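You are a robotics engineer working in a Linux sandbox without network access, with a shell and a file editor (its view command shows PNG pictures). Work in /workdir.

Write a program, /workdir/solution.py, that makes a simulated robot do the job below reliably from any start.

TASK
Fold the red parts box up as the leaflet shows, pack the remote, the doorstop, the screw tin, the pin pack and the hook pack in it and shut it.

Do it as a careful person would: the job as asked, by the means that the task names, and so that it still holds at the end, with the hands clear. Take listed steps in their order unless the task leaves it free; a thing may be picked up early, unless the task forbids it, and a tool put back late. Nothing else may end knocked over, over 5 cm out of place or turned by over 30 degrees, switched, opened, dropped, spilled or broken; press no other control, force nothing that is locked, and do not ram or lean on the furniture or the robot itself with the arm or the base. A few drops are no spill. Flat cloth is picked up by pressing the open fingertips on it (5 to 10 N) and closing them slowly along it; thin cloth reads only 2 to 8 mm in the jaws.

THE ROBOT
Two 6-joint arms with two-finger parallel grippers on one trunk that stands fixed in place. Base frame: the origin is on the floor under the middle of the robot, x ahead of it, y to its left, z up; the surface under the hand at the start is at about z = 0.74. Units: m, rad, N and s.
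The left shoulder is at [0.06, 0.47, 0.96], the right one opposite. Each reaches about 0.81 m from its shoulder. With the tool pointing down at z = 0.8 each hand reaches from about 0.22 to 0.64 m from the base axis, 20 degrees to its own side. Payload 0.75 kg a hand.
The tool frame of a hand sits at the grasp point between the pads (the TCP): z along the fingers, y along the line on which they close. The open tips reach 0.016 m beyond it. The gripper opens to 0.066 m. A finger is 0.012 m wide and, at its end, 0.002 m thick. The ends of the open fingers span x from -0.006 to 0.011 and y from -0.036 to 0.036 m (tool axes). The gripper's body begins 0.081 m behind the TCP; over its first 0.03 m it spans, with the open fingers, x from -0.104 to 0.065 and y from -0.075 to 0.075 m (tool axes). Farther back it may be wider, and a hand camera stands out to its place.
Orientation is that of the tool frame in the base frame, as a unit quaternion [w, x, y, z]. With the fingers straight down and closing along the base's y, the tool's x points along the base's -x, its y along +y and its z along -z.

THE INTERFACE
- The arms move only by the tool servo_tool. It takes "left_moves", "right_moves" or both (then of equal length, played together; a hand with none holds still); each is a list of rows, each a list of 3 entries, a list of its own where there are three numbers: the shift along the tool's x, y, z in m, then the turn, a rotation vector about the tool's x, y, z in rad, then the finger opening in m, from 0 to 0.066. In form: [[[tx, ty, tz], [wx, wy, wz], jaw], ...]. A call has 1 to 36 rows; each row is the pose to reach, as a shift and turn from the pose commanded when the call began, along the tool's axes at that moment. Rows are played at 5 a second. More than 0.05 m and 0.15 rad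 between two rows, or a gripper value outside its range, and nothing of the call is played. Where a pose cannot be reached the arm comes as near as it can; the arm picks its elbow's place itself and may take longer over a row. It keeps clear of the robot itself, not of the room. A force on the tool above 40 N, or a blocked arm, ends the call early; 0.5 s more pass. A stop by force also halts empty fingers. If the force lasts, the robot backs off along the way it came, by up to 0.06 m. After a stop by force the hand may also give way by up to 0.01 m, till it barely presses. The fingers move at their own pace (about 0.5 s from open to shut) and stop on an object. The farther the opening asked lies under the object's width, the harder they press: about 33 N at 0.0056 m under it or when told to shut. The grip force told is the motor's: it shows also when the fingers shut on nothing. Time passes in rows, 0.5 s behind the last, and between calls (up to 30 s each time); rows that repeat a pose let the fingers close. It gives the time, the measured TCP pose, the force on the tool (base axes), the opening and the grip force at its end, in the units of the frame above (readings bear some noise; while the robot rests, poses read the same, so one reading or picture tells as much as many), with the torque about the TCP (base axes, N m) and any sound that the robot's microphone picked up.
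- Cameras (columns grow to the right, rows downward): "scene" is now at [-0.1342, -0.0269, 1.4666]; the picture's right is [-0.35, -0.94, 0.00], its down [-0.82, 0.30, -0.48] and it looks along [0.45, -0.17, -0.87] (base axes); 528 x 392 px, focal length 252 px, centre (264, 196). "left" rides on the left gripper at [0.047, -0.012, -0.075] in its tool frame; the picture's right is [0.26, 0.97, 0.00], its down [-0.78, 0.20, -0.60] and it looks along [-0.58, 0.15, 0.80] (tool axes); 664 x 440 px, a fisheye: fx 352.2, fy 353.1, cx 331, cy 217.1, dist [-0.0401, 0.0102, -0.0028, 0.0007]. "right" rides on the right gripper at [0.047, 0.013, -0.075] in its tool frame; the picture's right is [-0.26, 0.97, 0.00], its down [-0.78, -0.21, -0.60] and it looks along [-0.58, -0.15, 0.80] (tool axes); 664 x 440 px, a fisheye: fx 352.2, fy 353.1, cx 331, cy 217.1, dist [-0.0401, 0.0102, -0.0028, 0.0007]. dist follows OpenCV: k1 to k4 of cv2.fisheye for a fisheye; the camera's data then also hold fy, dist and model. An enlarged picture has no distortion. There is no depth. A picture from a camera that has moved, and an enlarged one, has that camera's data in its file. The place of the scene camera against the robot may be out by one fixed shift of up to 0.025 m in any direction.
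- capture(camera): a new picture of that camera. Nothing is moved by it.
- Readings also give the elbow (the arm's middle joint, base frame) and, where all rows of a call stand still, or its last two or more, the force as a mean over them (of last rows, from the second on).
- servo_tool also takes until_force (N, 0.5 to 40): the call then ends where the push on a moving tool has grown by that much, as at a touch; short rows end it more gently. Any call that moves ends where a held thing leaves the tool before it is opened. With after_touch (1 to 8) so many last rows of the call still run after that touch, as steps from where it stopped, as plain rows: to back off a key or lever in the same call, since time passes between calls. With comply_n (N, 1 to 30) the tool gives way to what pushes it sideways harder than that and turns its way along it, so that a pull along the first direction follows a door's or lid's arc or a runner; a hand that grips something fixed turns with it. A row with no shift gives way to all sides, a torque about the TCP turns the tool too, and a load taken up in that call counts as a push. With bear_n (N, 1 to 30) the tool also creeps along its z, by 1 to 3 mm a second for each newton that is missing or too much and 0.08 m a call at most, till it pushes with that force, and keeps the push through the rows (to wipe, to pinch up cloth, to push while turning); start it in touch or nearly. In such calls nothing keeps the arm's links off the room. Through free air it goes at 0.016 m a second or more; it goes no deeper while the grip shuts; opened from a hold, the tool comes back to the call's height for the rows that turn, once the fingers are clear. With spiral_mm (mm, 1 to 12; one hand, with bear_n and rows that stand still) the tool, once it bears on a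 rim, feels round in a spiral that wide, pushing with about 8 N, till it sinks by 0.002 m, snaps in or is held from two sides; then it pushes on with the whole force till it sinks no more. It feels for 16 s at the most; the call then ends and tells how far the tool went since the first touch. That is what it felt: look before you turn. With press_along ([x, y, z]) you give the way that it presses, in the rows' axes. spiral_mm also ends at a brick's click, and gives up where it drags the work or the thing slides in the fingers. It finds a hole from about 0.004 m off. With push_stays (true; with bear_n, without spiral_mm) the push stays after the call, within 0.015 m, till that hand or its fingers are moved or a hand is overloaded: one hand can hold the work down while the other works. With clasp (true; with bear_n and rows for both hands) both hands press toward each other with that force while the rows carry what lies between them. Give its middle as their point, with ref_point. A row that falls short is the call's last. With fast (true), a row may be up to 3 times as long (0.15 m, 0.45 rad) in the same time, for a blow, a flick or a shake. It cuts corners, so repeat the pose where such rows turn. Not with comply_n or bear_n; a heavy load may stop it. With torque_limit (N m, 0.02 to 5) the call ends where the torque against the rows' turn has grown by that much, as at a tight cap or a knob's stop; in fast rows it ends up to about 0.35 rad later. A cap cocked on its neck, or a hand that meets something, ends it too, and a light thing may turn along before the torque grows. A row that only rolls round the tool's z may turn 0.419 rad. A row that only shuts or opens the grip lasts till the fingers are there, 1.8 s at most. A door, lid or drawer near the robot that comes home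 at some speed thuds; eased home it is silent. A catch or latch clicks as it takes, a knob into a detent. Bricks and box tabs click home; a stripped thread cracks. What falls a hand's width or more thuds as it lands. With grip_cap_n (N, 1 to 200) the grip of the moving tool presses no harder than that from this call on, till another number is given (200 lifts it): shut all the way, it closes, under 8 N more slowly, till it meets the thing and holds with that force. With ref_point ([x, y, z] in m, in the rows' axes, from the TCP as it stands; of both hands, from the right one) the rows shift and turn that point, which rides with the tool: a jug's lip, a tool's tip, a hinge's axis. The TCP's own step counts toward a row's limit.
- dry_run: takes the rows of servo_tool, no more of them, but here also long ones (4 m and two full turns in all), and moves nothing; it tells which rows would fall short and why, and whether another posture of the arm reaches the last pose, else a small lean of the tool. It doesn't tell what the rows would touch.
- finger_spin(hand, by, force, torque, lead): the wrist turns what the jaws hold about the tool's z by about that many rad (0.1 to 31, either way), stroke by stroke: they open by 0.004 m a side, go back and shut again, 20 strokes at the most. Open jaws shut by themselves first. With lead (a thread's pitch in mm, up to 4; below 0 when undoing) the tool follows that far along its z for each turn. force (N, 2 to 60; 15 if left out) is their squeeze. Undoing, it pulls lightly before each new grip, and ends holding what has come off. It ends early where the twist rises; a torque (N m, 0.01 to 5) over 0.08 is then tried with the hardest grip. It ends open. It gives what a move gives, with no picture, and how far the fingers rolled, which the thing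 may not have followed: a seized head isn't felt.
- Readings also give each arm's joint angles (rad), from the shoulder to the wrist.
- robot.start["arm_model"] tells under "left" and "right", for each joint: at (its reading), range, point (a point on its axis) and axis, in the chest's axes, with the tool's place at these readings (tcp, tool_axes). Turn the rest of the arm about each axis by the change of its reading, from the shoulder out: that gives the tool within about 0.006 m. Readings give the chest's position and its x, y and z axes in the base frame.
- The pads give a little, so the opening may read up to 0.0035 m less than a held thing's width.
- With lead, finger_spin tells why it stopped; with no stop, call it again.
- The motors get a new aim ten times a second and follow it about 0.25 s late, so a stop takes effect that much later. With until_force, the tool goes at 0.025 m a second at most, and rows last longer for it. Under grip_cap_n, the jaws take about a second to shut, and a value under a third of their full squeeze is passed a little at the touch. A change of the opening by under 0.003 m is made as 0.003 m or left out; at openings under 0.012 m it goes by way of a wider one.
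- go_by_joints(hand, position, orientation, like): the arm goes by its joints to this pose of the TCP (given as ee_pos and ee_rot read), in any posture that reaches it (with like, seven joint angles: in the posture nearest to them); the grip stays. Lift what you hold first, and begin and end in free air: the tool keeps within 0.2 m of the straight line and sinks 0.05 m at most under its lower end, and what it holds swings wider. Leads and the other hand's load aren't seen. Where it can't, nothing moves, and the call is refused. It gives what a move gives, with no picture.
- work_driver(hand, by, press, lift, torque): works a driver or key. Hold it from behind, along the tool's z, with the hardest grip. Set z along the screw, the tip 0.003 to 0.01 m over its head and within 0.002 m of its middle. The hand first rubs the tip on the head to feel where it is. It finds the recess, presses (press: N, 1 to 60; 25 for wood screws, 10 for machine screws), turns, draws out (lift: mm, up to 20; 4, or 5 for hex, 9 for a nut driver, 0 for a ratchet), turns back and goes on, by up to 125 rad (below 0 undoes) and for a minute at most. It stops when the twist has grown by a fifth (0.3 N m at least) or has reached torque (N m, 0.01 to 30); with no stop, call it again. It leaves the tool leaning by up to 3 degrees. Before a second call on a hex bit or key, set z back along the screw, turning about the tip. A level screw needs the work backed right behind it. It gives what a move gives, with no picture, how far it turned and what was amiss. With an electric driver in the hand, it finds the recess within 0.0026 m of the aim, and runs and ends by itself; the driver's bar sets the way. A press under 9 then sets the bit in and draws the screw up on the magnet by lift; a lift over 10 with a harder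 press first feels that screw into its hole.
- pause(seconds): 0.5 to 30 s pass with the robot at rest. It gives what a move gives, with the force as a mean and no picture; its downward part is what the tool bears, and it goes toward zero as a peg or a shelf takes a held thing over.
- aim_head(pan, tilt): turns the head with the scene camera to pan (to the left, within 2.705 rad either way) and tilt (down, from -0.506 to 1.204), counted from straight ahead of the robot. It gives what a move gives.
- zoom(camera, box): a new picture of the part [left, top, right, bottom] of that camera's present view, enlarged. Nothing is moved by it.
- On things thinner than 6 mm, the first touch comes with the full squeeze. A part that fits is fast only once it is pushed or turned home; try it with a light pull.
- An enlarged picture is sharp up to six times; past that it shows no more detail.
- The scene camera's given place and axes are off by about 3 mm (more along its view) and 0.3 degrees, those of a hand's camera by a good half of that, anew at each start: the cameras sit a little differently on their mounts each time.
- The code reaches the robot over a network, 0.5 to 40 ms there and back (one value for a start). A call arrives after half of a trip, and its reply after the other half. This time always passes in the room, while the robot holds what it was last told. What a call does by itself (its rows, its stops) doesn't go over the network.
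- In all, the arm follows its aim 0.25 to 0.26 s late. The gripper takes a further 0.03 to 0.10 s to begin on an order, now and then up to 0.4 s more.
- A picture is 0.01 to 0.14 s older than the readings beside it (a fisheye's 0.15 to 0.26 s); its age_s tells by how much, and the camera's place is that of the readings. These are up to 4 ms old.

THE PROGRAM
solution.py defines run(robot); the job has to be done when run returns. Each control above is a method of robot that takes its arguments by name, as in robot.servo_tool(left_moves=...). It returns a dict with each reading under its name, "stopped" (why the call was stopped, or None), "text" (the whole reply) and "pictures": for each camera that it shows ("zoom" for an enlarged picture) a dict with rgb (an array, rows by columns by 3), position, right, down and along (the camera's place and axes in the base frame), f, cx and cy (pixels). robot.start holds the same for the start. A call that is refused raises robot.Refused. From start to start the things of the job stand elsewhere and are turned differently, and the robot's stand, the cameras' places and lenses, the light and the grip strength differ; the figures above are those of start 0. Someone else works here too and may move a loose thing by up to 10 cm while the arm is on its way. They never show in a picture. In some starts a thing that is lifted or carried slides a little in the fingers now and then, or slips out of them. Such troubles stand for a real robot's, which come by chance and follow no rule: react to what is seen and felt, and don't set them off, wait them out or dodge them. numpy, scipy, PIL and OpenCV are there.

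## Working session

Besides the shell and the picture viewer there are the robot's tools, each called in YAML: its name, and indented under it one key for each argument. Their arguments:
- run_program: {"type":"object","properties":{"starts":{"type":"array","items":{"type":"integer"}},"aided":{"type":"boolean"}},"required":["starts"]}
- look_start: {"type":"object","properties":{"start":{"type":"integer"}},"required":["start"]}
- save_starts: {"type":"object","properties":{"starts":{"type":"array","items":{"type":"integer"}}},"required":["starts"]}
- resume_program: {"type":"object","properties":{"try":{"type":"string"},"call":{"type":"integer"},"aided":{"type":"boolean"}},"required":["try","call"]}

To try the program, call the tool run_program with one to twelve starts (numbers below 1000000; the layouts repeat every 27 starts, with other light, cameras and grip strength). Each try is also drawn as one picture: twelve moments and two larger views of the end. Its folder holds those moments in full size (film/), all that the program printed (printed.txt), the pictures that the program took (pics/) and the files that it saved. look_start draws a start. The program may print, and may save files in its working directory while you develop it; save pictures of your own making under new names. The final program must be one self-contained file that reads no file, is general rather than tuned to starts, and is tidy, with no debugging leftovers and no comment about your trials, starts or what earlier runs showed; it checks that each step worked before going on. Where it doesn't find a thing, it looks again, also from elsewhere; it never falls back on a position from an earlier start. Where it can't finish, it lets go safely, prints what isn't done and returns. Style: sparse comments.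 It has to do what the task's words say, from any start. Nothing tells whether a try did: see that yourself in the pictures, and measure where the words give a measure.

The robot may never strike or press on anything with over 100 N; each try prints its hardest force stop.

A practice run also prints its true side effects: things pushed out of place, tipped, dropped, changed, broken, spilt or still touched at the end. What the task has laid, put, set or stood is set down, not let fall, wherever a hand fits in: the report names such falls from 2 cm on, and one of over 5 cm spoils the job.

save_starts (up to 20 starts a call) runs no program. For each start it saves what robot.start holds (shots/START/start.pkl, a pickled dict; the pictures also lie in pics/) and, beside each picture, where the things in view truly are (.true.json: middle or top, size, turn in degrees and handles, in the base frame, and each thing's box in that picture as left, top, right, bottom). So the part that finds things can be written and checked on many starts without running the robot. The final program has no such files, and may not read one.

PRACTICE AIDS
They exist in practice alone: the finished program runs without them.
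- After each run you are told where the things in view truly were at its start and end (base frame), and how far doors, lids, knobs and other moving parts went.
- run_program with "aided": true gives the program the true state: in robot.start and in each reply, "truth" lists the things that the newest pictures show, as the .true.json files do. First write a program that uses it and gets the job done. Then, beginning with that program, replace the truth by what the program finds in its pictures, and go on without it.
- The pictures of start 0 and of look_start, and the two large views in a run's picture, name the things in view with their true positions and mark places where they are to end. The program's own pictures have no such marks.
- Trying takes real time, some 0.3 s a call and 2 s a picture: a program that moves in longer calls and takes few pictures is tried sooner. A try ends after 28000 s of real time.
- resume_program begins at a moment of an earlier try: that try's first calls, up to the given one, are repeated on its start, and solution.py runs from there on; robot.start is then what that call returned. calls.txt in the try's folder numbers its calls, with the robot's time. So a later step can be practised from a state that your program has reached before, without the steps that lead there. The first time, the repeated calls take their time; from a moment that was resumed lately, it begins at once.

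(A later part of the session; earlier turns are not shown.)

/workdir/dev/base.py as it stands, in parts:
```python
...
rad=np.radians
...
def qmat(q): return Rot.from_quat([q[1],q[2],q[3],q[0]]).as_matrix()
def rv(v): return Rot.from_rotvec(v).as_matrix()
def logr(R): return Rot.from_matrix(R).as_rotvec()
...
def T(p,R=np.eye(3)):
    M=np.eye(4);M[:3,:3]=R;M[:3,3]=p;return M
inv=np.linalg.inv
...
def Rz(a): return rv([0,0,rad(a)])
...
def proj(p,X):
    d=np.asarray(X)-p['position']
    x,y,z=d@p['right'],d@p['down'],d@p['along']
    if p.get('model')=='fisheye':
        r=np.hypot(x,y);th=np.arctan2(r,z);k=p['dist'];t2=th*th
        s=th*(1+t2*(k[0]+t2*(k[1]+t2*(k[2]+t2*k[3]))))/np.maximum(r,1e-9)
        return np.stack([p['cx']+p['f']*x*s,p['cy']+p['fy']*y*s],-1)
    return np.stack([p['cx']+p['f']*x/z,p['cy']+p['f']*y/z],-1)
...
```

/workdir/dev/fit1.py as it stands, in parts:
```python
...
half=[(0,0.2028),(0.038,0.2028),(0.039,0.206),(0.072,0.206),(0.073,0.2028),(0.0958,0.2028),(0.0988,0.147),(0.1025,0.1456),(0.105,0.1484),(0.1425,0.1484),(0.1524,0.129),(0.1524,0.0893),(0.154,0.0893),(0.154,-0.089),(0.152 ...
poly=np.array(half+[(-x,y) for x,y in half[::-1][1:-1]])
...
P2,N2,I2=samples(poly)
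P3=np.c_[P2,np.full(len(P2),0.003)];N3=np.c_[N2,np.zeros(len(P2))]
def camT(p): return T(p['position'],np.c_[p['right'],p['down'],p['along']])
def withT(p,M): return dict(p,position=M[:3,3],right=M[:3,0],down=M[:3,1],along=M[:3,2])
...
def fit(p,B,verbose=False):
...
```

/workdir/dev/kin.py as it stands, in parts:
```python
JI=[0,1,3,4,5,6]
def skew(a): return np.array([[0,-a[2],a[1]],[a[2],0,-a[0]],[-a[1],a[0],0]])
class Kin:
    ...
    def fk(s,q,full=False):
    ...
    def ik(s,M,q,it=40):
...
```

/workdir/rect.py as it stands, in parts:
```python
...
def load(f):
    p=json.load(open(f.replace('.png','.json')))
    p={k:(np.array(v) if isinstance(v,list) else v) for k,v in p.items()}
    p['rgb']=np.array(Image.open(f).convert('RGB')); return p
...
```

run_program:
  starts: [9,4,18]
  aided: true

```text
start 9: the program ran to its end; ended at 216 s after 154 calls; force stops 0; side effects: none; picture: runs/005_start9/film.png
truly, at the start (base frame, m): red parts box middle [0.452, -0.162, 0.741], turned 177.0 degrees; remote middle [0.342, 0.126, 0.749], turned -99.0 degrees; red parts box inside top [0.451, -0.164, 0.743], turned 177.0 degrees; doorstop middle [0.421, 0.231, 0.751], turned 108.0 degrees; screw tin middle [0.49, 0.11, 0.75], turned 139.0 degrees; pin pack middle [0.613, 0.073, 0.75], turned -112.0 degrees; hook pack middle [0.581, 0.186, 0.75], turned -59.0 degrees; red parts box right front ear middle [0.329, -0.039, 0.741], turned to -0.0 degrees (shut 90.0, open 0.0); top hub middle [0.33, 0.34, 0.756], turned 90.0 degrees; new brake middle [0.44, 0.34, 0.756], turned 90.0 degrees; red parts box right side middle [0.324, -0.156, 0.741], turned to 0.0 degrees (shut 90.0, open 0.0); red parts box front wall middle [0.457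, -0.044, 0.741], turned to -0.0 degrees (shut 90.0, open 0.0); narrow film roll middle [0.54, 0.34, 0.79], turned 90.0 degrees; red parts box wall top middle [0.459, -0.014, 0.741], turned to -0.0 degrees (shut 90.0, open 0.0); red parts box inner wall middle [0.46, 0.015, 0.741], turned to -0.0 degrees (shut 90.0, open 0.0); tension knob middle [0.33, 0.43, 0.752], turned 90.0 degrees
truly, at the end (base frame, m): red parts box middle [0.452, -0.162, 0.741], turned 177.0 degrees; remote middle [0.342, 0.126, 0.749], turned -99.0 degrees; red parts box inside top [0.451, -0.164, 0.743], turned 177.0 degrees; doorstop middle [0.421, 0.231, 0.751], turned 108.0 degrees; screw tin middle [0.49, 0.11, 0.75], turned 139.0 degrees; pin pack middle [0.613, 0.073, 0.75], turned -112.0 degrees; hook pack middle [0.581, 0.186, 0.75], turned -59.0 degrees; red parts box right front ear middle [0.329, -0.039, 0.741], turned to -0.0 degrees (shut 90.0, open 0.0); red parts box right side middle [0.324, -0.156, 0.741], turned to 0.0 degrees (shut 90.0, open 0.0); red parts box front wall middle [0.457, -0.044, 0.741], turned to -0.0 degrees (shut 90.0, open 0.0); red parts box wall top middle [0.459, -0.014, 0.741], turned to -0.0 degrees (shut 90.0, open 0.0); red parts box inner wall middle [0.46, 0.015, 0.741], turned to -0.0 degrees (shut 90.0, open 0.0); red parts box right back ear middle [0.318, -0.274, 0.741], turned to 0.0 degrees (shut 90.0, open 0.0); red parts box left front ear middle [0.585, -0.051, 0.741], turned to -0.0 degrees (shut 90.0, open 0.0); red parts box right lid wing middle [0.323, -0.391, 0.741], turned to 0.0 degrees (shut 90.0, open 0.0); red parts box back wall middle [0.446, -0.281, 0.741], turned to -0.0 degrees (shut 90.0, open 0.0)
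truly, parts that move: red parts box right front ear turns from 90 (shut) to 0 (open) degrees: -0 at the start, -0 to -0 on the way, -0 at the end; red parts box right side turns from 90 (shut) to 0 (open) degrees: 0 at the start, 0 to 0 on the way, 0 at the end; red parts box front wall turns from 90 (shut) to 0 (open) degrees: -0 at the start, -0 to -0 on the way, -0 at the end; red parts box wall top turns from 90 (shut) to 0 (open) degrees: -0 at the start, -0 to -0 on the way, -0 at the end; red parts box inner wall turns from 90 (shut) to 0 (open) degrees: -0 at the start, -0 to -0 on the way, -0 at the end; red parts box right back ear turns from 90 (shut) to 0 (open) degrees: 0 at the start, 0 to 0 on the way, 0 at the end; red parts box back wall turns from 90 (shut) to 0 (open) degrees: -0 at the start, -0 to -0 on the way, -0 at the end; red parts box left side turns from 90 (shut) to 0 (open) degrees: 0 at the start, 0 to 0 on the way, 0 at the end

start 4: the program ran to its end; ended at 218 s after 154 calls; force stops 0; side effects: none; picture: runs/005_start4/film.png
truly, at the start (base frame, m): red parts box middle [0.404, -0.175, 0.741], turned 174.0 degrees; remote middle [0.368, 0.081, 0.749], turned 91.0 degrees; red parts box inside top [0.404, -0.177, 0.743], turned 174.0 degrees; doorstop middle [0.33, 0.168, 0.751], turned -145.0 degrees; screw tin middle [0.478, 0.163, 0.75], turned -118.0 degrees; pin pack middle [0.584, 0.048, 0.75], turned 72.0 degrees; hook pack middle [0.697, 0.181, 0.75], turned 92.0 degrees; red parts box right side middle [0.277, -0.162, 0.741], turned to 0.0 degrees (shut 90.0, open 0.0); red parts box right front ear middle [0.289, -0.045, 0.741], turned to -0.0 degrees (shut 90.0, open 0.0); red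 parts box front wall middle [0.416, -0.057, 0.741], turned to -0.0 degrees (shut 90.0, open 0.0); red parts box right back ear middle [0.265, -0.279, 0.741], turned to 0.0 degrees (shut 90.0, open 0.0); red parts box back wall middle [0.393, -0.293, 0.741], turned to -0.0 degrees (shut 90.0, open 0.0); red parts box wall top middle [0.419, -0.027, 0.741], turned to -0.0 degrees (shut 90.0, open 0.0); red parts box inner wall middle [0.422, 0.002, 0.741], turned to -0.0 degrees (shut 90.0, open 0.0); red parts box left side middle [0.532, -0.188, 0.741], turned to 0.0 degrees (shut 90.0, open 0.0); red parts box left front ear middle [0.544, -0.071, 0.741], turned to -0.0 degrees (shut 90.0, open 0.0)
truly, at the end (base frame, m): red parts box middle [0.404, -0.175, 0.741], turned 174.0 degrees; remote middle [0.368, 0.081, 0.749], turned 91.0 degrees; red parts box inside top [0.404, -0.177, 0.743], turned 174.0 degrees; doorstop middle [0.33, 0.168, 0.751], turned -145.0 degrees; screw tin middle [0.478, 0.163, 0.75], turned -118.0 degrees; pin pack middle [0.584, 0.048, 0.75], turned 72.0 degrees; hook pack middle [0.697, 0.181, 0.75], turned 92.0 degrees; red parts box front wall middle [0.416, -0.057, 0.741], turned to -0.0 degrees (shut 90.0, open 0.0); red parts box wall top middle [0.419, -0.027, 0.741], turned to -0.0 degrees (shut 90.0, open 0.0); red parts box inner wall middle [0.422, 0.002, 0.741], turned to -0.0 degrees (shut 90.0, open 0.0); red parts box right front ear middle [0.289, -0.045, 0.741], turned to -0.0 degrees (shut 90.0, open 0.0); red parts box right side middle [0.277, -0.162, 0.741], turned to 0.0 degrees (shut 90.0, open 0.0); red parts box left front ear middle [0.544, -0.071, 0.741], turned to -0.0 degrees (shut 90.0, open 0.0);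 red parts box left side middle [0.532, -0.188, 0.741], turned to 0.0 degrees (shut 90.0, open 0.0); red parts box back wall middle [0.393, -0.293, 0.741], turned to -0.0 degrees (shut 90.0, open 0.0); red parts box right back ear middle [0.265, -0.279, 0.741], turned to 0.0 degrees (shut 90.0, open 0.0)
truly, parts that move: red parts box right side turns from 90 (shut) to 0 (open) degrees: 0 at the start, 0 to 0 on the way, 0 at the end; red parts box right front ear turns from 90 (shut) to 0 (open) degrees: -0 at the start, -0 to -0 on the way, -0 at the end; red parts box front wall turns from 90 (shut) to 0 (open) degrees: -0 at the start, -0 to -0 on the way, -0 at the end; red parts box right back ear turns from 90 (shut) to 0 (open) degrees: 0 at the start, 0 to 0 on the way, 0 at the end; red parts box back wall turns from 90 (shut) to 0 (open) degrees: -0 at the start, -0 to -0 on the way, -0 at the end; red parts box wall top turns from 90 (shut) to 0 (open) degrees: -0 at the start, -0 to -0 on the way, -0 at the end; red parts box inner wall turns from 90 (shut) to 0 (open) degrees: -0 at the start, -0 to -0 on the way, -0 at the end; red parts box left side turns from 90 (shut) to 0 (open) degrees: 0 at the start, 0 to 0 on the way, 0 at the end

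start 18: the program ran to its end; ended at 216 s after 154 calls; force stops 0; side effects: none; picture: runs/005_start18/film.png
truly, at the start (base frame, m): red parts box middle [0.394, -0.109, 0.741], turned -171.0 degrees; remote middle [0.321, 0.144, 0.749], turned -87.0 degrees; red parts box inside top [0.395, -0.111, 0.743], turned -171.0 degrees; doorstop middle [0.32, 0.279, 0.751], turned 89.0 degrees; screw tin middle [0.442, 0.254, 0.75], turned -158.0 degrees; pin pack middle [0.629, 0.226, 0.75], turned 93.0 degrees; hook pack middle [0.568, 0.143, 0.75], turned -130.0 degrees; narrow film roll middle [0.49, 0.39, 0.79], turned 90.0 degrees; red parts box right front ear middle [0.249, -0.014, 0.741], turned to -0.0 degrees (shut 90.0, open 0.0); red parts box right side middle [0.268, -0.13, 0.741], turned to 0.0 degrees (shut 90.0, open 0.0); new brake middle [0.39, 0.39, 0.756], turned 90.0 degrees; red parts box inner wall middle [0.366, 0.066, 0.741], turned to -0.0 degrees (shut 90.0, open 0.0); red parts box front wall middle [0.375, 0.008, 0.741], turned to -0.0 degrees (shut 90.0, open 0.0); top hub middle [0.28, 0.39, 0.756], turned 90.0 degrees; red parts box wall top middle [0.37, 0.037, 0.741], turned to -0.0 degrees (shut 90.0, open 0.0); red parts box right back ear middle [0.287, -0.246, 0.741], turned to 0.0 degrees (shut 90.0, open 0.0)
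truly, at the end (base frame, m): red parts box middle [0.394, -0.109, 0.741], turned -171.0 degrees; remote middle [0.321, 0.144, 0.749], turned -87.0 degrees; red parts box inside top [0.395, -0.111, 0.743], turned -171.0 degrees; doorstop middle [0.32, 0.279, 0.751], turned 89.0 degrees; screw tin middle [0.442, 0.254, 0.75], turned -158.0 degrees; pin pack middle [0.629, 0.226, 0.75], turned 93.0 degrees; hook pack middle [0.568, 0.143, 0.75], turned -130.0 degrees; red parts box right front ear middle [0.249, -0.014, 0.741], turned to -0.0 degrees (shut 90.0, open 0.0); red parts box right side middle [0.268, -0.13, 0.741], turned to 0.0 degrees (shut 90.0, open 0.0); red parts box front wall middle [0.375, 0.008, 0.741], turned to -0.0 degrees (shut 90.0, open 0.0); red parts box wall top middle [0.37, 0.037, 0.741], turned to -0.0 degrees (shut 90.0, open 0.0); red parts box inner wall middle [0.366, 0.066, 0.741], turned to -0.0 degrees (shut 90.0, open 0.0); red parts box right back ear middle [0.287, -0.246, 0.741], turned to 0.0 degrees (shut 90.0, open 0.0); red parts box left front ear middle [0.502, 0.028, 0.741], turned to -0.0 degrees (shut 90.0, open 0.0); red parts box back wall middle [0.413, -0.226, 0.741], turned to -0.0 degrees (shut 90.0, open 0.0); red parts box left side middle [0.521, -0.088, 0.741], turned to 0.0 degrees (shut 90.0, open 0.0)
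truly, parts that move: red parts box right front ear turns from 90 (shut) to 0 (open) degrees: -0 at the start, -0 to -0 on the way, -0 at the end; red parts box right side turns from 90 (shut) to 0 (open) degrees: 0 at the start, 0 to 0 on the way, 0 at the end; red parts box inner wall turns from 90 (shut) to 0 (open) degrees: -0 at the start, -0 to -0 on the way, -0 at the end; red parts box front wall turns from 90 (shut) to 0 (open) degrees: -0 at the start, -0 to -0 on the way, -0 at the end; red parts box wall top turns from 90 (shut) to 0 (open) degrees: -0 at the start, -0 to -0 on the way, -0 at the end; red parts box right back ear turns from 90 (shut) to 0 (open) degrees: 0 at the start, 0 to 0 on the way, 0 at the end; red parts box back wall turns from 90 (shut) to 0 (open) degrees: -0 at the start, -0 to -0 on the way, -0 at the end; red parts box left back ear turns from 90 (shut) to 0 (open) degrees: 0 at the start, 0 to 0 on the way, 0 at the end
```

```bash
cd /workdir; ls runs
```

```text
002_start4
003_start9
004_start9
005_start18
005_start4
005_start9
```

```bash
cd /workdir; cat > /tmp/a.py <<'EOF'
exec(open('/workdir/dev/base.py').read());exec(open('/workdir/dev/kin.py').read())
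for s in (9,4,18):
    am,tr,log=pickle.load(open(f'runs/005_start{s}/log.pkl','rb'))
    for h in('right','left'):
        K=Kin(am[h]);rows=[]
        for hh,r,prev,c,p in log:
            if hh!=h: continue
            q=np.array(r[h+'_joint angles'])[JI]
            qc,n=K.ik(c,q);qp,_=K.ik(prev,q)
            M,J,A,P=K.fk(q,True)
            # gravity levers
            lev=lambda j,X: np.cross(X-P[j],[0,0,-1])@A[j]
            rows.append((q-qc,qc-qp,[[lev(j,X) for X in (P[2],P[4],M[:3,3],M[:3,3]+0.1*M[:3,0])] for j in range(6)]))
        E=np.array([r[0] for r in rows]);D=np.array([r[1] for r in rows]);L=np.array([r[2] for r in rows])
        print(s,h)
        for j in range(6):
            ok=abs(D[:,j])>0.035
            cols={0:[],1:[0,1,2],2:[1,2],3:[2,3],4:[2,3],5:[]}[j]
            Lj=L[:,j].copy();Lj[:,3]-=Lj[:,2]
            if j==1: Lj[:,2]-=Lj[:,1];Lj[:,1]-=Lj[:,0]
            if j==2: Lj[:,2]-=Lj[:,1]
            X=np.c_[np.ones(len(E)),np.sign(D[:,j]),Lj[:,cols]][ok]
            c=np.linalg.lstsq(X,E[ok,j],rcond=None)[0]
            print('  j',j,ok.sum(),np.round(c*1000,1),'res',round(np.std(E[ok,j]-X@c)*1000,1))
EOF
python3 /tmp/a.py
```

```text
9 right
  j 0 23 [-0.7 -1.9] res 2.0
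  j 1 32 [12.9 -9.7 32.3 -9.1  1. ] res 4.7
  j 2 32 [-21.6  -7.9 109.3  21.5] res 3.0
  j 3 25 [ 0.9 -4.  18.3  8.6] res 2.6
  j 4 33 [-0.7 -3.   7.6 -5.5] res 3.8
  j 5 35 [-2.2 -3.3] res 4.9
9 left
  j 0 23 [ 0.7 -2.4] res 2.4
  j 1 31 [  8.3 -15.9  75.   -8.6  -6.6] res 4.0
  j 2 36 [ 8.8 -8.5  5.1  6.1] res 6.3
  j 3 32 [-1.1 -2.8 29.6 -9.1] res 3.5
  j 4 36 [ -5.2  -3.1  32.1 -46.4] res 4.9
  j 5 38 [-0.  -2.4] res 4.1
4 right
  j 0 29 [ 0.7 -2.3] res 2.9
  j 1 36 [  3.6 -10.2  51.6  19.5  22.8] res 4.3
  j 2 38 [ 6.8 -8.2 -4.1 -3.2] res 3.8
  j 3 27 [-0.1 -3.3 32.1 -4.7] res 3.0
  j 4 38 [ 1.6 -3.3 38.1  5.4] res 3.3
  j 5 35 [ 1.3 -3.2] res 4.4
4 left
  j 0 23 [-0.2 -2. ] res 2.2
  j 1 31 [  2.9 -14.4  58.4  21.4  -4.4] res 3.8
  j 2 35 [-3.6 -7.2 38.4  7.1] res 5.4
  j 3 37 [-2.1 -4.  24.1  3.4] res 7.1
  j 4 35 [-1.7 -2.7 39.7  3.7] res 5.0
  j 5 33 [ 0.6 -3.9] res 8.0
18 right
  j 0 25 [-0.5 -3.2] res 1.7
  j 1 28 [ -7.9  -9.8  36.8  55.1 -14.4] res 5.6
  j 2 35 [-29.   -6.5 134.5  21.5] res 5.9
  j 3 32 [ 0.2 -2.5 45.6 -5.3] res 3.3
  j 4 32 [ -1.5  -2.9 -10.8 -27.2] res 3.9
  j 5 35 [-0.8 -3.6] res 4.9
18 left
  j 0 22 [-0.7 -1.6] res 1.7
  j 1 28 [  9.4 -14.9  62.4  -3.4 -33. ] res 4.2
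  j 2 32 [-11.6  -8.6  78.7 -15.6] res 6.8
  j 3 36 [-0.4 -2.9 34.5 13.5] res 3.7
  j 4 37 [ -4.8  -3.6  35.4 -60.8] res 4.8
  j 5 39 [-1.1 -3.7] res 5.2
```

```bash
cd /workdir; cat > /tmp/b.py <<'EOF'
__name__='x'
exec(open('/workdir/dev/fit1.py').read());exec(open('/workdir/dev/kin.py').read())
out={}
for s in (9,4,18):
    am,tr,log=pickle.load(open(f'runs/005_start{s}/log.pkl','rb'))
    d={t['name']:t for t in tr}
    t=d['red parts box'];a=np.array(d['red parts box inner wall']['centre'])-np.array(t['centre'])
    B=T([*t['centre'][:2],0.74],Rz(np.degrees(np.arctan2(-a[0],a[1]))))
    o=[]
    for h,r,prev,c,p in log:
        if p is None: continue
        try: M,ok,res=fit(p,B)
        except Exception as e: continue
        if ok.sum()<60: continue
        E=T(r[h+'_ee_pos'],qmat(r[h+'_ee_rot']))
        # information
        uv0=proj(withT(p,M),P3[ok]);tt=proj(withT(p,M),P3[ok]+1e-3*np.cross(N3[ok],[0,0,1]))-uv0;n=np.c_[tt[:,1],-tt[:,0]];n/=np.linalg.norm(n,axis=1)[:,None]
        X=inv(camT(p))@E
        Et=M@X
        Jm=np.array([((proj(withT(p,Et@T(e[:3],rv(e[3:]))@inv(X)),P3[ok])-uv0)*n).sum(1)/1e-5 for e in np.eye(6)*1e-5]).T
        good=abs(res)<1
        if good.mean()<0.75: continue
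        Hh=Jm[good].T@Jm[good]
        sd=np.sqrt(np.diag(inv(Hh+np.eye(6)*1e-3)))*1.0
        o.append((h,r,prev,c,E,B@Et,Hh,sd))
    out[s]=(am,B,o);print(s,len(o))
    for h,r,prev,c,E,Et,Hh,sd in o[::5]:
        print(h,'dp',np.round((Et[:3,3]-E[:3,3])*1000,1),'rot',np.round(np.degrees(logr(Et[:3,:3]@E[:3,:3].T)),1),np.round(sd[:3]*1000,1),np.round(np.array(r[h+'_joint angles'])[JI],2))
pickle.dump(out,open('/workdir/dev/cal.pkl','wb'))
EOF
python3 /tmp/b.py
```

```text
9 58
right dp [1.6 4.3 1.2] rot [ 1.2 -2.8  0.5] [0.8 0.7 0.6] [0.35 0.01 1.85 0.15 1.3  0.89]
right dp [-0.3  2.8  2.7] rot [ 1.8 -1.5  0.5] [1.6 1.5 1.8] [ 0.71  0.13  1.8   0.31  1.1  -1.51]
right dp [-2.9  7.4  4. ] rot [ 1.9 -1.9  1.3] [0.5 0.7 0.2] [ 0.67  0.2   2.02 -0.22  0.55  1.36]
right dp [-3.6  8.3  5.9] rot [ 1.7 -1.2  1.5] [0.5 0.8 0.4] [ 0.63 -0.28  2.45 -0.5   0.47  2.23]
right dp [-4.4  5.8  1.4] rot [ 1.5 -1.7  1.1] [0.2 0.6 0.2] [ 0.54  0.03  2.13 -0.27  0.68 -1.13]
right dp [-0.   2.  -0.2] rot [ 0.9 -2.3  1.3] [0.3 0.4 0.3] [ 0.14  0.26  1.97 -0.28  1.   -2.07]
left dp [0.6 2.7 1.3] rot [ 1.1 -0.5  0.7] [0.6 0.7 0.9] [ 1.16  0.27  1.56 -0.24  1.14  1.02]
left dp [ 0.4  3.7 -4.8] rot [0.8 0.1 0.7] [0.8 1.1 0.3] [ 0.89  0.88  0.65  0.4   1.04 -0.19]
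left dp [ 3.4  2.3 -4.5] rot [0.8 0.2 0.9] [0.6 0.7 0.6] [ 0.87  0.6   1.11  0.42  1.11 -1.66]
left dp [-0.3  1.8 -0.4] rot [1.1 0.6 0.7] [1.5 1.7 1.3] [0.85 0.56 1.28 0.23 0.74 0.63]
left dp [ 0.5  4.  -1.2] rot [ 0.9 -0.1  0.6] [0.3 0.3 0.5] [0.9  0.43 1.47 0.18 0.98 0.22]
left dp [-0.9  3.8 -1.1] rot [1.1 0.2 0.2] [0.2 0.3 0.4] [0.92 0.38 1.82 0.6  0.75 0.37]
4 58
right dp [ 1.8 -2.  -2.1] rot [-0.3  0.5  3.5] [0.3 0.3 0.3] [0.52 0.06 2.12 0.39 0.96 0.08]
right dp [ 0.7  1.7 -1.1] rot [0.4 1.1 3.5] [0.2 0.3 0.4] [-0.12 -0.11  2.38  0.2   1.07 -1.83]
right dp [-1.3 -1.1 -3.4] rot [ 0.1 -0.2  3.6] [0.5 0.4 0.2] [0.34 0.46 1.66 0.63 1.06 0.52]
right dp [ 3.7 -1.2 -2.8] rot [-2.   0.9  2.8] [0.3 0.4 0.4] [ 0.65 -0.2   2.59 -0.46  0.56 -0.87]
right dp [ 1.  -1.1 -0.8] rot [-0.9  0.9  3.3] [0.7 1.  0.6] [ 0.93  0.53  1.42  0.06  1.17 -1.87]
right dp [ 1.3 -6.3 -0.2] rot [-2.2  1.8  2.1] [5.4 5.  5.6] [ 0.36 -0.65  2.46 -0.52  1.06  0.58]
left dp [ 2.   3.6 -0.3] rot [1.1 1.3 1.2] [0.2 0.3 0.4] [ 1.06  0.39  1.54 -0.02  1.06 -0.78]
left dp [3.9 4.8 0. ] rot [1.4 1.5 0.9] [0.3 0.4 0.6] [ 1.09  0.29  1.71 -0.02  0.85  0.8 ]
left dp [ 0.2  3.4 -2.7] rot [0.9 1.8 0.6] [0.6 0.6 0.3] [ 0.95  0.72  0.95  0.26  1.02 -1.03]
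left dp [ 2.5  4.1 -2.3] rot [0.8 2.  0.6] [2.1 2.  0.8] [0.88 0.75 0.88 0.18 0.97 0.72]
left dp [3.  3.8 1.1] rot [1.2 1.6 0.9] [0.5 0.7 1.3] [0.92 0.11 1.88 0.18 1.09 0.44]
left dp [-1.  -0.3 -1.7] rot [-0.3  2.   0.2] [0.3 0.6 0.5] [ 0.72  0.44  1.73  0.69  0.26 -1.4 ]
18 56
right dp [-1.1  4.2 -4.3] rot [ 3.4 -2.4 -3.8] [0.2 0.4 0.3] [-0.01  0.48  1.43  0.07  1.78 -1.5 ]
right dp [-7.7  1.4 -7.1] rot [ 5.6  1.7 -1.6] [0.4 0.8 0.5] [ 0.85  0.1   1.72 -0.63  1.04 -1.1 ]
right dp [0.2 6.9 3.8] rot [ 4.1 -0.2 -4.6] [0.4 1.8 0.3] [ 0.61  0.4   1.6   0.27  1.2  -0.5 ]
right dp [-8.1 -0.4 -3.2] rot [ 4.5 -1.7 -2.9] [0.8 1.9 0.7] [ 0.42  0.31  1.75 -0.38  1.09  1.92]
right dp [-5.4  5.5 -2.8] rot [ 4.   0.1 -3. ] [1.8 2.1 1. ] [ 0.57 -0.19  2.12 -0.26  1.08  2.1 ]
right dp [-6.8  1.9 -4.4] rot [ 4.4 -2.2 -3. ] [0.5 0.4 0.3] [ 0.14  0.42  1.46 -0.19  1.56 -2.62]
left dp [-3.2 -1.2  2.6] rot [-2.3  1.6  1.7] [0.3 0.5 0.3] [ 1.32  0.64  1.36 -0.6   0.74 -0.83]
left dp [-0.8 -1.   2.1] rot [-2.3  1.2  2.1] [0.4 0.5 0.4] [ 1.09  0.01  2.13 -0.24  0.4  -0.8 ]
left dp [-2.2 -1.   1.5] rot [-2.4  1.   1.9] [0.3 0.6 0.4] [ 1.16 -0.05  2.03 -0.43  0.74 -0.01]
left dp [-1.3  0.7  2.2] rot [-1.6  1.1  2.4] [0.5 0.9 0.3] [1.09 0.3  1.47 0.12 0.96 0.38]
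left dp [-0.9  0.1  2.6] rot [-1.8  0.9  2.4] [0.7 0.9 0.4] [0.94 0.62 1.28 0.12 0.75 0.47]
left dp [-2.9  0.8  0.5] rot [-2.5  0.5  1.6] [0.5 0.4 0.3] [ 1.31  0.7   1.2  -0.55  1.16  0.55]
```

```bash
cd /workdir; cat > /tmp/c.py <<'EOF'
exec(open('/workdir/dev/base.py').read());exec(open('/workdir/dev/kin.py').read())
out=pickle.load(open('/workdir/dev/cal.pkl','rb'))
def adj(M):
    R=M[:3,:3];Z=np.zeros((3,3));return np.block([[R.T,Z],[Z,R.T]])
def feats(K,q,dq,E):
    M,J,A,P=K.fk(q,True);p=M[:3,3]
    lev=lambda j,X: np.cross(X-P[j],[0,0,-1])@A[j]
    F={}
    F['joint']=(J,[0.04]*6)
    F['toolp']=(np.r_[M[:3,:3],np.zeros((3,3))],[0.004]*3)
    F['toolr']=(np.r_[np.zeros((3,3)),M[:3,:3]],[0.03]*3)
    F['basep']=(np.r_[np.eye(3),np.zeros((3,3))],[0.01]*3)
    F['baser']=(np.r_[-skew(p-P[1]),np.eye(3)],[0.01]*3)
    F['worldr']=(np.r_[np.zeros((3,3)),np.eye(3)],[0.03]*3)
    com=p-0.12*M[:3,2]
    F['sag']=(np.stack([J[:,1]*(0.7*lev(1,com)+0.6*lev(1,P[2])),J[:,2]*lev(2,com),J[:,3]*lev(3,com),J[:,4]*lev(4,com)],1),[0.05,0.05,0.2,0.2])
    F['lash']=(J*np.clip(dq/0.02,-1,1),[0.005]*6)
    F['glash']=(J[:,3:5]*np.tanh(np.array([lev(3,com),lev(4,com)])/0.01),[0.005]*2)
    F['gain']=(J*(q-np.array([.6,.3,1.6,0,1.1,0])),[0.02]*6)
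    F['link']=(np.r_[np.stack([(P[2]-P[1]),(P[4]-P[2])],1)/.3,np.zeros((3,2))],[0.003]*2)
    return F
for use in (['joint','toolp'],['joint','toolp','basep'],['joint','toolp','basep','toolr'],['joint','toolp','basep','toolr','worldr'],['joint','toolp','basep','toolr','sag'],['joint','toolp','basep','toolr','sag','lash'],['joint','toolp','basep','toolr','sag','glash'],['joint','toolp','basep','toolr','sag','gain'],['joint','toolp','basep','toolr','sag','baser','link'],['joint','toolp','basep','toolr','sag','baser','link','worldr','lash','glash','gain']):
  print(use)
  line=''
  for s,(am,B,o) in out.items():
    for h in('right','left'):
        K=Kin(am[h]);X=[];Y=[];W=[]
        for hh,r,prev,c,E,Et,Hh,sd in o:
            if hh!=h or sd[:3].max()>0.002: continue
            q=np.array(r[h+'_joint angles'])[JI];qc,_=K.ik(c,q);qp,_=K.ik(prev,q)
            F=feats(K,q,qc-qp,E);X.append(np.concatenate([F[u][0] for u in use],1));pr=np.concatenate([F[u][1] for u in use])
            Y.append(np.r_[Et[:3,3]-E[:3,3],logr(Et[:3,:3]@E[:3,:3].T)])
            C=adj(E).T@inv(Hh)@adj(E)+np.diag([.0005]*3+[.002]*3)**2
            W.append(np.linalg.cholesky(inv(C)).T)
        X=np.array(X);Y=np.array(Y);W=np.array(W)
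        A=np.r_[(W@X).reshape(-1,len(pr)),np.diag(1/pr)];b=np.r_[(W@Y[...,None]).ravel(),0*pr]
        c=np.linalg.lstsq(A,b,rcond=None)[0];res=Y-X@c
        line+=f' | {np.sqrt((res[:,:3]**2).sum(1).mean())*1000:.1f}mm {np.degrees(np.sqrt((res[:,3:]**2).sum(1).mean())):.2f}'
        if use in(['joint','toolp','basep','toolr','sag','lash'],): print(s,h,np.round(c*1000).astype(int))
  print(line)
EOF
python3 /tmp/c.py
```

```text
['joint', 'toolp']
 | 3.4mm 0.56 | 1.4mm 0.30 | 2.4mm 0.49 | 2.4mm 0.32 | 4.9mm 0.47 | 1.6mm 0.21
['joint', 'toolp', 'basep']
 | 1.4mm 0.40 | 1.4mm 0.30 | 1.8mm 0.38 | 2.1mm 0.30 | 2.3mm 0.45 | 1.0mm 0.17
['joint', 'toolp', 'basep', 'toolr']
 | 1.3mm 0.35 | 1.3mm 0.19 | 1.7mm 0.38 | 2.1mm 0.30 | 2.3mm 0.45 | 1.0mm 0.17
['joint', 'toolp', 'basep', 'toolr', 'worldr']
 | 1.4mm 0.33 | 1.3mm 0.20 | 1.4mm 0.24 | 2.1mm 0.28 | 2.3mm 0.43 | 1.0mm 0.17
['joint', 'toolp', 'basep', 'toolr', 'sag']
 | 1.3mm 0.33 | 1.3mm 0.19 | 1.7mm 0.33 | 2.1mm 0.29 | 2.5mm 0.41 | 1.0mm 0.17
['joint', 'toolp', 'basep', 'toolr', 'sag', 'lash']
9 right [  1   8 -12   7 -46 -10   0   1  -1 -10  -2   0  -2   0  -6   1  10  95 -18   0   0  -1  -1  -1  -1]
9 left [  2   3  -7 -13   8  11   2   1  -1   2   0   1  -4  -3  -6   0  27 -13 -56   0  -1  -1  -1   0  -1]
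4 right [   5    8   -1   -4   25  -31   -1   -1    1    5   -1    0    0   -1  -17  -13   -7   75 -137    0   -1   -1    0   -1    0]
4 left [  0   7 -11   7  30  12  -2   0  -2   5   1  -1  -1  -1  -7  -4  20 -12 -51   0   0   0   0   0  -1]
18 right [-25   8   5  71 -44  10  -3   0   1 -10  -4   2   1  -3   6 -13 -32  61   8   0   0  -1  -1   0   0]
18 left [  2  -1  -8  12 -18  28   1   1   1  -2   4   0   0  -1 -16   0  17 -37  12   0   0   0  -1   0  -1]
 | 1.3mm 0.31 | 1.3mm 0.18 | 1.7mm 0.33 | 2.1mm 0.29 | 2.5mm 0.41 | 1.0mm 0.17
['joint', 'toolp', 'basep', 'toolr', 'sag', 'glash']
 | 1.3mm 0.33 | 1.3mm 0.19 | 1.7mm 0.33 | 2.1mm 0.29 | 2.5mm 0.41 | 1.0mm 0.17
['joint', 'toolp', 'basep', 'toolr', 'sag', 'gain']
 | 1.2mm 0.30 | 1.3mm 0.19 | 1.6mm 0.32 | 2.1mm 0.28 | 2.4mm 0.40 | 0.9mm 0.17
['joint', 'toolp', 'basep', 'toolr', 'sag', 'baser', 'link']
 | 1.3mm 0.29 | 1.3mm 0.20 | 1.2mm 0.22 | 2.0mm 0.28 | 2.1mm 0.41 | 0.9mm 0.16
['joint', 'toolp', 'basep', 'toolr', 'sag', 'baser', 'link', 'worldr', 'lash', 'glash', 'gain']
 | 1.1mm 0.26 | 1.2mm 0.19 | 1.2mm 0.23 | 1.9mm 0.24 | 2.0mm 0.39 | 0.9mm 0.16
```

```bash
cd /workdir; cat > /tmp/d.py <<'EOF'
exec(open('/workdir/dev/base.py').read())
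from scipy.optimize import least_squares
obs=[];poses=[]
for s in range(20):
    seen={}
    for c in ['scene','left','right']:
        for t in json.load(open(f'shots/{s}/pics/000_{c}.true.json'))['things']: seen[t['name']]=t
    t=seen['red parts box'];poses.append([*t['centre'][:2],rad(t['yaw']-180)])
    for n,t in seen.items():
        if not n.startswith('red parts box'): continue
        for k in('centre','pivot','top'):
            if k in t: obs.append((s,n[14:]+' '+k,t[k][:2]))
        if 'handles' in t: obs.append((s,n[14:]+' handle',t['handles'][0][:2]))
names=sorted({o[1] for o in obs});poses=np.array(poses)
S=np.array([o[0] for o in obs]);N=np.array([names.index(o[1]) for o in obs]);Y=np.array([o[2] for o in obs])
def res(x):
    P=x[:60].reshape(20,3)[S];L=x[60:].reshape(-1,2);l=L[N];c,s=np.cos(P[:,2]),np.sin(P[:,2])
    return np.r_[(np.c_[P[:,0]+c*l[:,0]-s*l[:,1],P[:,1]+s*l[:,0]+c*l[:,1]]-Y).ravel(),L[names.index(' centre')]*100,L[names.index('inner wall centre')][0]*100]
sol=least_squares(res,np.r_[poses.ravel(),np.zeros(2*len(names))+.01])
for n,l in zip(names,sol.x[60:].reshape(-1,2)): print(f'{n:28s}',np.round(l*1000,1),(N==names.index(n)).sum())
print(np.std(sol.fun));pickle.dump(sol.x[:60].reshape(20,3),open('/workdir/dev/poses.pkl','wb'))
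EOF
python3 /tmp/d.py
cat > /tmp/e.py <<'EOF'
__name__='x'
exec(open('/workdir/dev/fit1.py').read());exec(open('/workdir/dev/kin.py').read())
poses=pickle.load(open('/workdir/dev/poses.pkl','rb'))
# normal offsets of each sample, with per-picture poses eliminated
n_half=len(half);rowsA=[];rowsb=[]
for s in (9,4,18):
    am,tr,log=pickle.load(open(f'runs/005_start{s}/log.pkl','rb'))
    B=T([*poses[s][:2],0.74],Rz(np.degrees(poses[s][2])))
    for h,r,prev,c,p in log:
        if p is None: continue
        try: M,ok,res=fit(p,B)
        except Exception: continue
        good=abs(res)<1.2
        if ok.sum()<120 or good.mean()<.8: continue
        idx=np.where(ok)[0][good];res=res[good];q=withT(p,M)
        uv0=proj(q,P3[idx]);tt=proj(q,P3[idx]+1e-3*np.cross(N3[idx],[0,0,1]))-uv0;n=np.c_[tt[:,1],-tt[:,0]];n/=np.linalg.norm(n,axis=1)[:,None]
        g=((proj(q,P3[idx]+1e-4*N3[idx])-uv0)*n).sum(1)/1e-4;n*=np.sign(g)[:,None];g=abs(g)
        Jm=np.array([((proj(withT(p,M@T(e[:3],rv(e[3:]))),P3[idx])-uv0)*n).sum(1)/1e-5 for e in np.eye(6)*1e-5]).T
        A=np.zeros((len(idx),n_half*2+3))
        for k,i in enumerate(idx):
            sg=I2[i];a,b=poly[sg],poly[(sg+1)%len(poly)];t=np.linalg.norm(P2[i]-a)/np.linalg.norm(b-a)
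            if sg>=n_half-1: sg=2*(n_half-1)-1-sg;t=1-t
            A[k,2*sg]=g[k]*(1-t);A[k,2*sg+1]=g[k]*t
            facing=(M[:3,3]-P3[i])@N3[i]
            A[k,-1]=1
            if facing>0: A[k,-2]=g[k]*0.003*facing/M[2,3]
            if facing>0: A[k,-3]=1
        Q=np.eye(len(idx))-Jm@np.linalg.pinv(Jm);rowsA.append(Q@A);rowsb.append(-Q@res)
A=np.concatenate(rowsA);b=np.concatenate(rowsb);pr=np.r_[np.full(n_half*2,1/0.001),1,1,1]
c=np.linalg.lstsq(np.r_[A,np.diag(pr)],np.r_[b,0*pr],rcond=None)[0]
print(len(rowsA),np.std(b),np.std(b-A@c),c[-3:])
for i in range(n_half-1):
    if (I2==i).any(): print(half[i],half[i+1],np.round(c[2*i:2*i+2]*1000,2))
EOF
python3 /tmp/e.py
```

```text
 centre                      [-0.  0.] 20
back wall centre             [   0.2 -118.3] 9
back wall pivot              [  0.3 -91.6] 9
front wall centre            [ -0.1 118.2] 20
front wall pivot             [ 0.  91.6] 20
inner wall centre            [  0.  177.4] 17
inner wall handle            [ -0.1 195.7] 17
inner wall pivot             [ -0.  151.5] 17
inside top                   [ 0.  -1.6] 20
left back ear centre         [ 128.4 -117. ] 1
left back ear handle         [ 117.5 -140.1] 1
left back ear pivot          [128.6 -87.8] 1
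left front ear centre        [128.  117.6] 7
left front ear handle        [117.2 140.4] 7
left front ear pivot         [128.6  88.3] 7
left side centre             [128.2   0.1] 9
left side pivot              [101.6   0.1] 9
right back ear centre        [-127.9 -117.6] 10
right back ear handle        [-123.6 -140.3] 10
right back ear pivot         [-128.6  -88.3] 10
right front ear centre       [-128.1  117.3] 20
right front ear handle       [-123.9  140.2] 20
right front ear pivot        [-128.8   88.1] 20
right lid wing centre        [-117.  -235.3] 1
right lid wing handle        [-132.9 -247.4] 1
right lid wing pivot         [ -96.3 -231.9] 1
right side centre            [-128.2   -0. ] 18
right side pivot             [-101.5   -0.1] 18
wall top centre              [ -0.1 148.1] 20
wall top pivot               [ -0.1 144.6] 20
0.0002724956147729729
156 0.20933025921004988 0.1419466740273513 [ 0.001   0.2022 -0.1595]
(0, 0.2028) (0.038, 0.2028) [-0.15 -0.11]
(0.039, 0.206) (0.072, 0.206) [-0.36 -0.34]
(0.073, 0.2028) (0.0958, 0.2028) [-0.09 -0.19]
(0.0958, 0.2028) (0.0988, 0.147) [0.21 0.25]
(0.105, 0.1484) (0.1425, 0.1484) [-0.14 -0.18]
(0.1425, 0.1484) (0.1524, 0.129) [ 0.16 -0.02]
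(0.1524, 0.129) (0.1524, 0.0893) [0.41 0.32]
(0.154, 0.0893) (0.154, -0.089) [0.67 0.65]
(0.1524, -0.089) (0.1524, -0.129) [0.34 0.34]
(0.1524, -0.129) (0.1425, -0.1484) [0.11 0.27]
(0.1425, -0.1484) (0.105, -0.1484) [0.34 0.16]
(0.115, -0.16) (0.125, -0.171) [0.52 0.48]
(0.125, -0.171) (0.134, -0.185) [0.29 0.22]
(0.134, -0.185) (0.142, -0.201) [0.11 0.08]
(0.142, -0.201) (0.142, -0.2945) [0.16 0.09]
(0.142, -0.2945) (0.0975, -0.3115) [-0.2   0.45]
(0.092, -0.319) (0.0804, -0.364) [ 0.41 -0.01]
(0.0804, -0.364) (0, -0.364) [-0.73 -0.72]
```

```bash
cd /workdir; cat > /tmp/a.py <<'EOF'
exec(open('/workdir/dev/base.py').read());exec(open('/workdir/dev/kin.py').read())
for s in (9,4,18):
    am,tr,log=pickle.load(open(f'runs/005_start{s}/log.pkl','rb'))
    for h in('right','left'):
        K=Kin(am[h]);rows=[]
        for hh,r,prev,c,p in log:
            if hh!=h: continue
            q=np.array(r[h+'_joint angles'])[JI]
            E=T(r[h+'_ee_pos'],qmat(r[h+'_ee_rot']));q,_=K.ik(E,q)
            qc,n=K.ik(c,q);qp,_=K.ik(prev,q)
            M,J,A,P=K.fk(q,True)
            tau=J.T@np.r_[r[h+'_ft_force'],r[h+'_wrist_torque']]
            lev=lambda j,X: np.cross(X-P[j],[0,0,-1])@A[j]
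            com=M[:3,3]-0.12*M[:3,2]
            rows.append((q-qc,tau,[lev(j,com) for j in range(6)],qc-qp,lev(1,P[2])))
        E,Tau,L,D,L2=[np.array([r[k] for r in rows]) for k in range(5)]
        print(s,h,end=' ')
        for j in range(6):
            X=np.c_[Tau[:,j],L[:,j],L2] if j==1 else np.c_[Tau[:,j],L[:,j]]
            c=np.linalg.lstsq(X,E[:,j],rcond=None)[0]
            ok=abs(D[:,j])>0.035
            print(f'| kp {1/c[0]:.0f} sag',np.round(c[1:]*1000).astype(int),f'r{np.std(E[:,j]-X@c)*1000:.1f} f{-np.mean((Tau[:,j]*np.sign(D[:,j]))[ok]):.2f}',end=' ')
        print()
EOF
python3 /tmp/a.py
```

```text
9 right | kp 9670 sag [0] r2.9 f0.14 | kp 7731 sag [ 40 -20] r10.3 f-0.12 | kp 407 sag [24] r3.6 f3.11 | kp 676 sag [179] r3.8 f-0.00 | kp -2165 sag [61] r4.6 f-0.75 | kp 158 sag [-24640] r5.5 f-0.01 
9 left | kp -8252 sag [0] r3.1 f0.19 | kp -277 sag [ 71 -70] r14.3 f-0.22 | kp 393 sag [32] r5.2 f3.18 | kp 270 sag [86] r4.7 f0.00 | kp -1194 sag [18] r5.6 f-1.31 | kp -38 sag [10983] r5.1 f-0.02 
4 right | kp 1030 sag [0] r3.3 f0.12 | kp -235 sag [38 29] r10.8 f-0.23 | kp 407 sag [21] r4.1 f3.07 | kp 991 sag [110] r4.3 f0.04 | kp -675 sag [144] r4.4 f-1.28 | kp -121 sag [10989] r5.3 f-0.00 
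4 left | kp 1536 sag [0] r3.4 f0.06 | kp -2966 sag [ 48 -18] r13.1 f-0.30 | kp 533 sag [22] r6.0 f3.31 | kp -215 sag [188] r8.3 f-0.00 | kp -1495 sag [55] r5.4 f-1.70 | kp -27 sag [21199] r8.3 f-0.02 
18 right | kp 693 sag [0] r2.9 f0.24 | kp -444 sag [ 32 -11] r10.3 f-0.46 | kp 380 sag [27] r4.6 f2.83 | kp -70048 sag [140] r3.7 f0.05 | kp -857 sag [41] r4.5 f-1.19 | kp -75 sag [-39217] r5.1 f-0.01 
18 left | kp 1424 sag [0] r2.4 f0.43 | kp 329 sag [  71 -125] r11.2 f-0.22 | kp 366 sag [26] r5.6 f3.10 | kp 242 sag [77] r4.7 f0.02 | kp -995 sag [68] r5.5 f-0.98 | kp -21 sag [-19158] r5.6 f-0.02 
```

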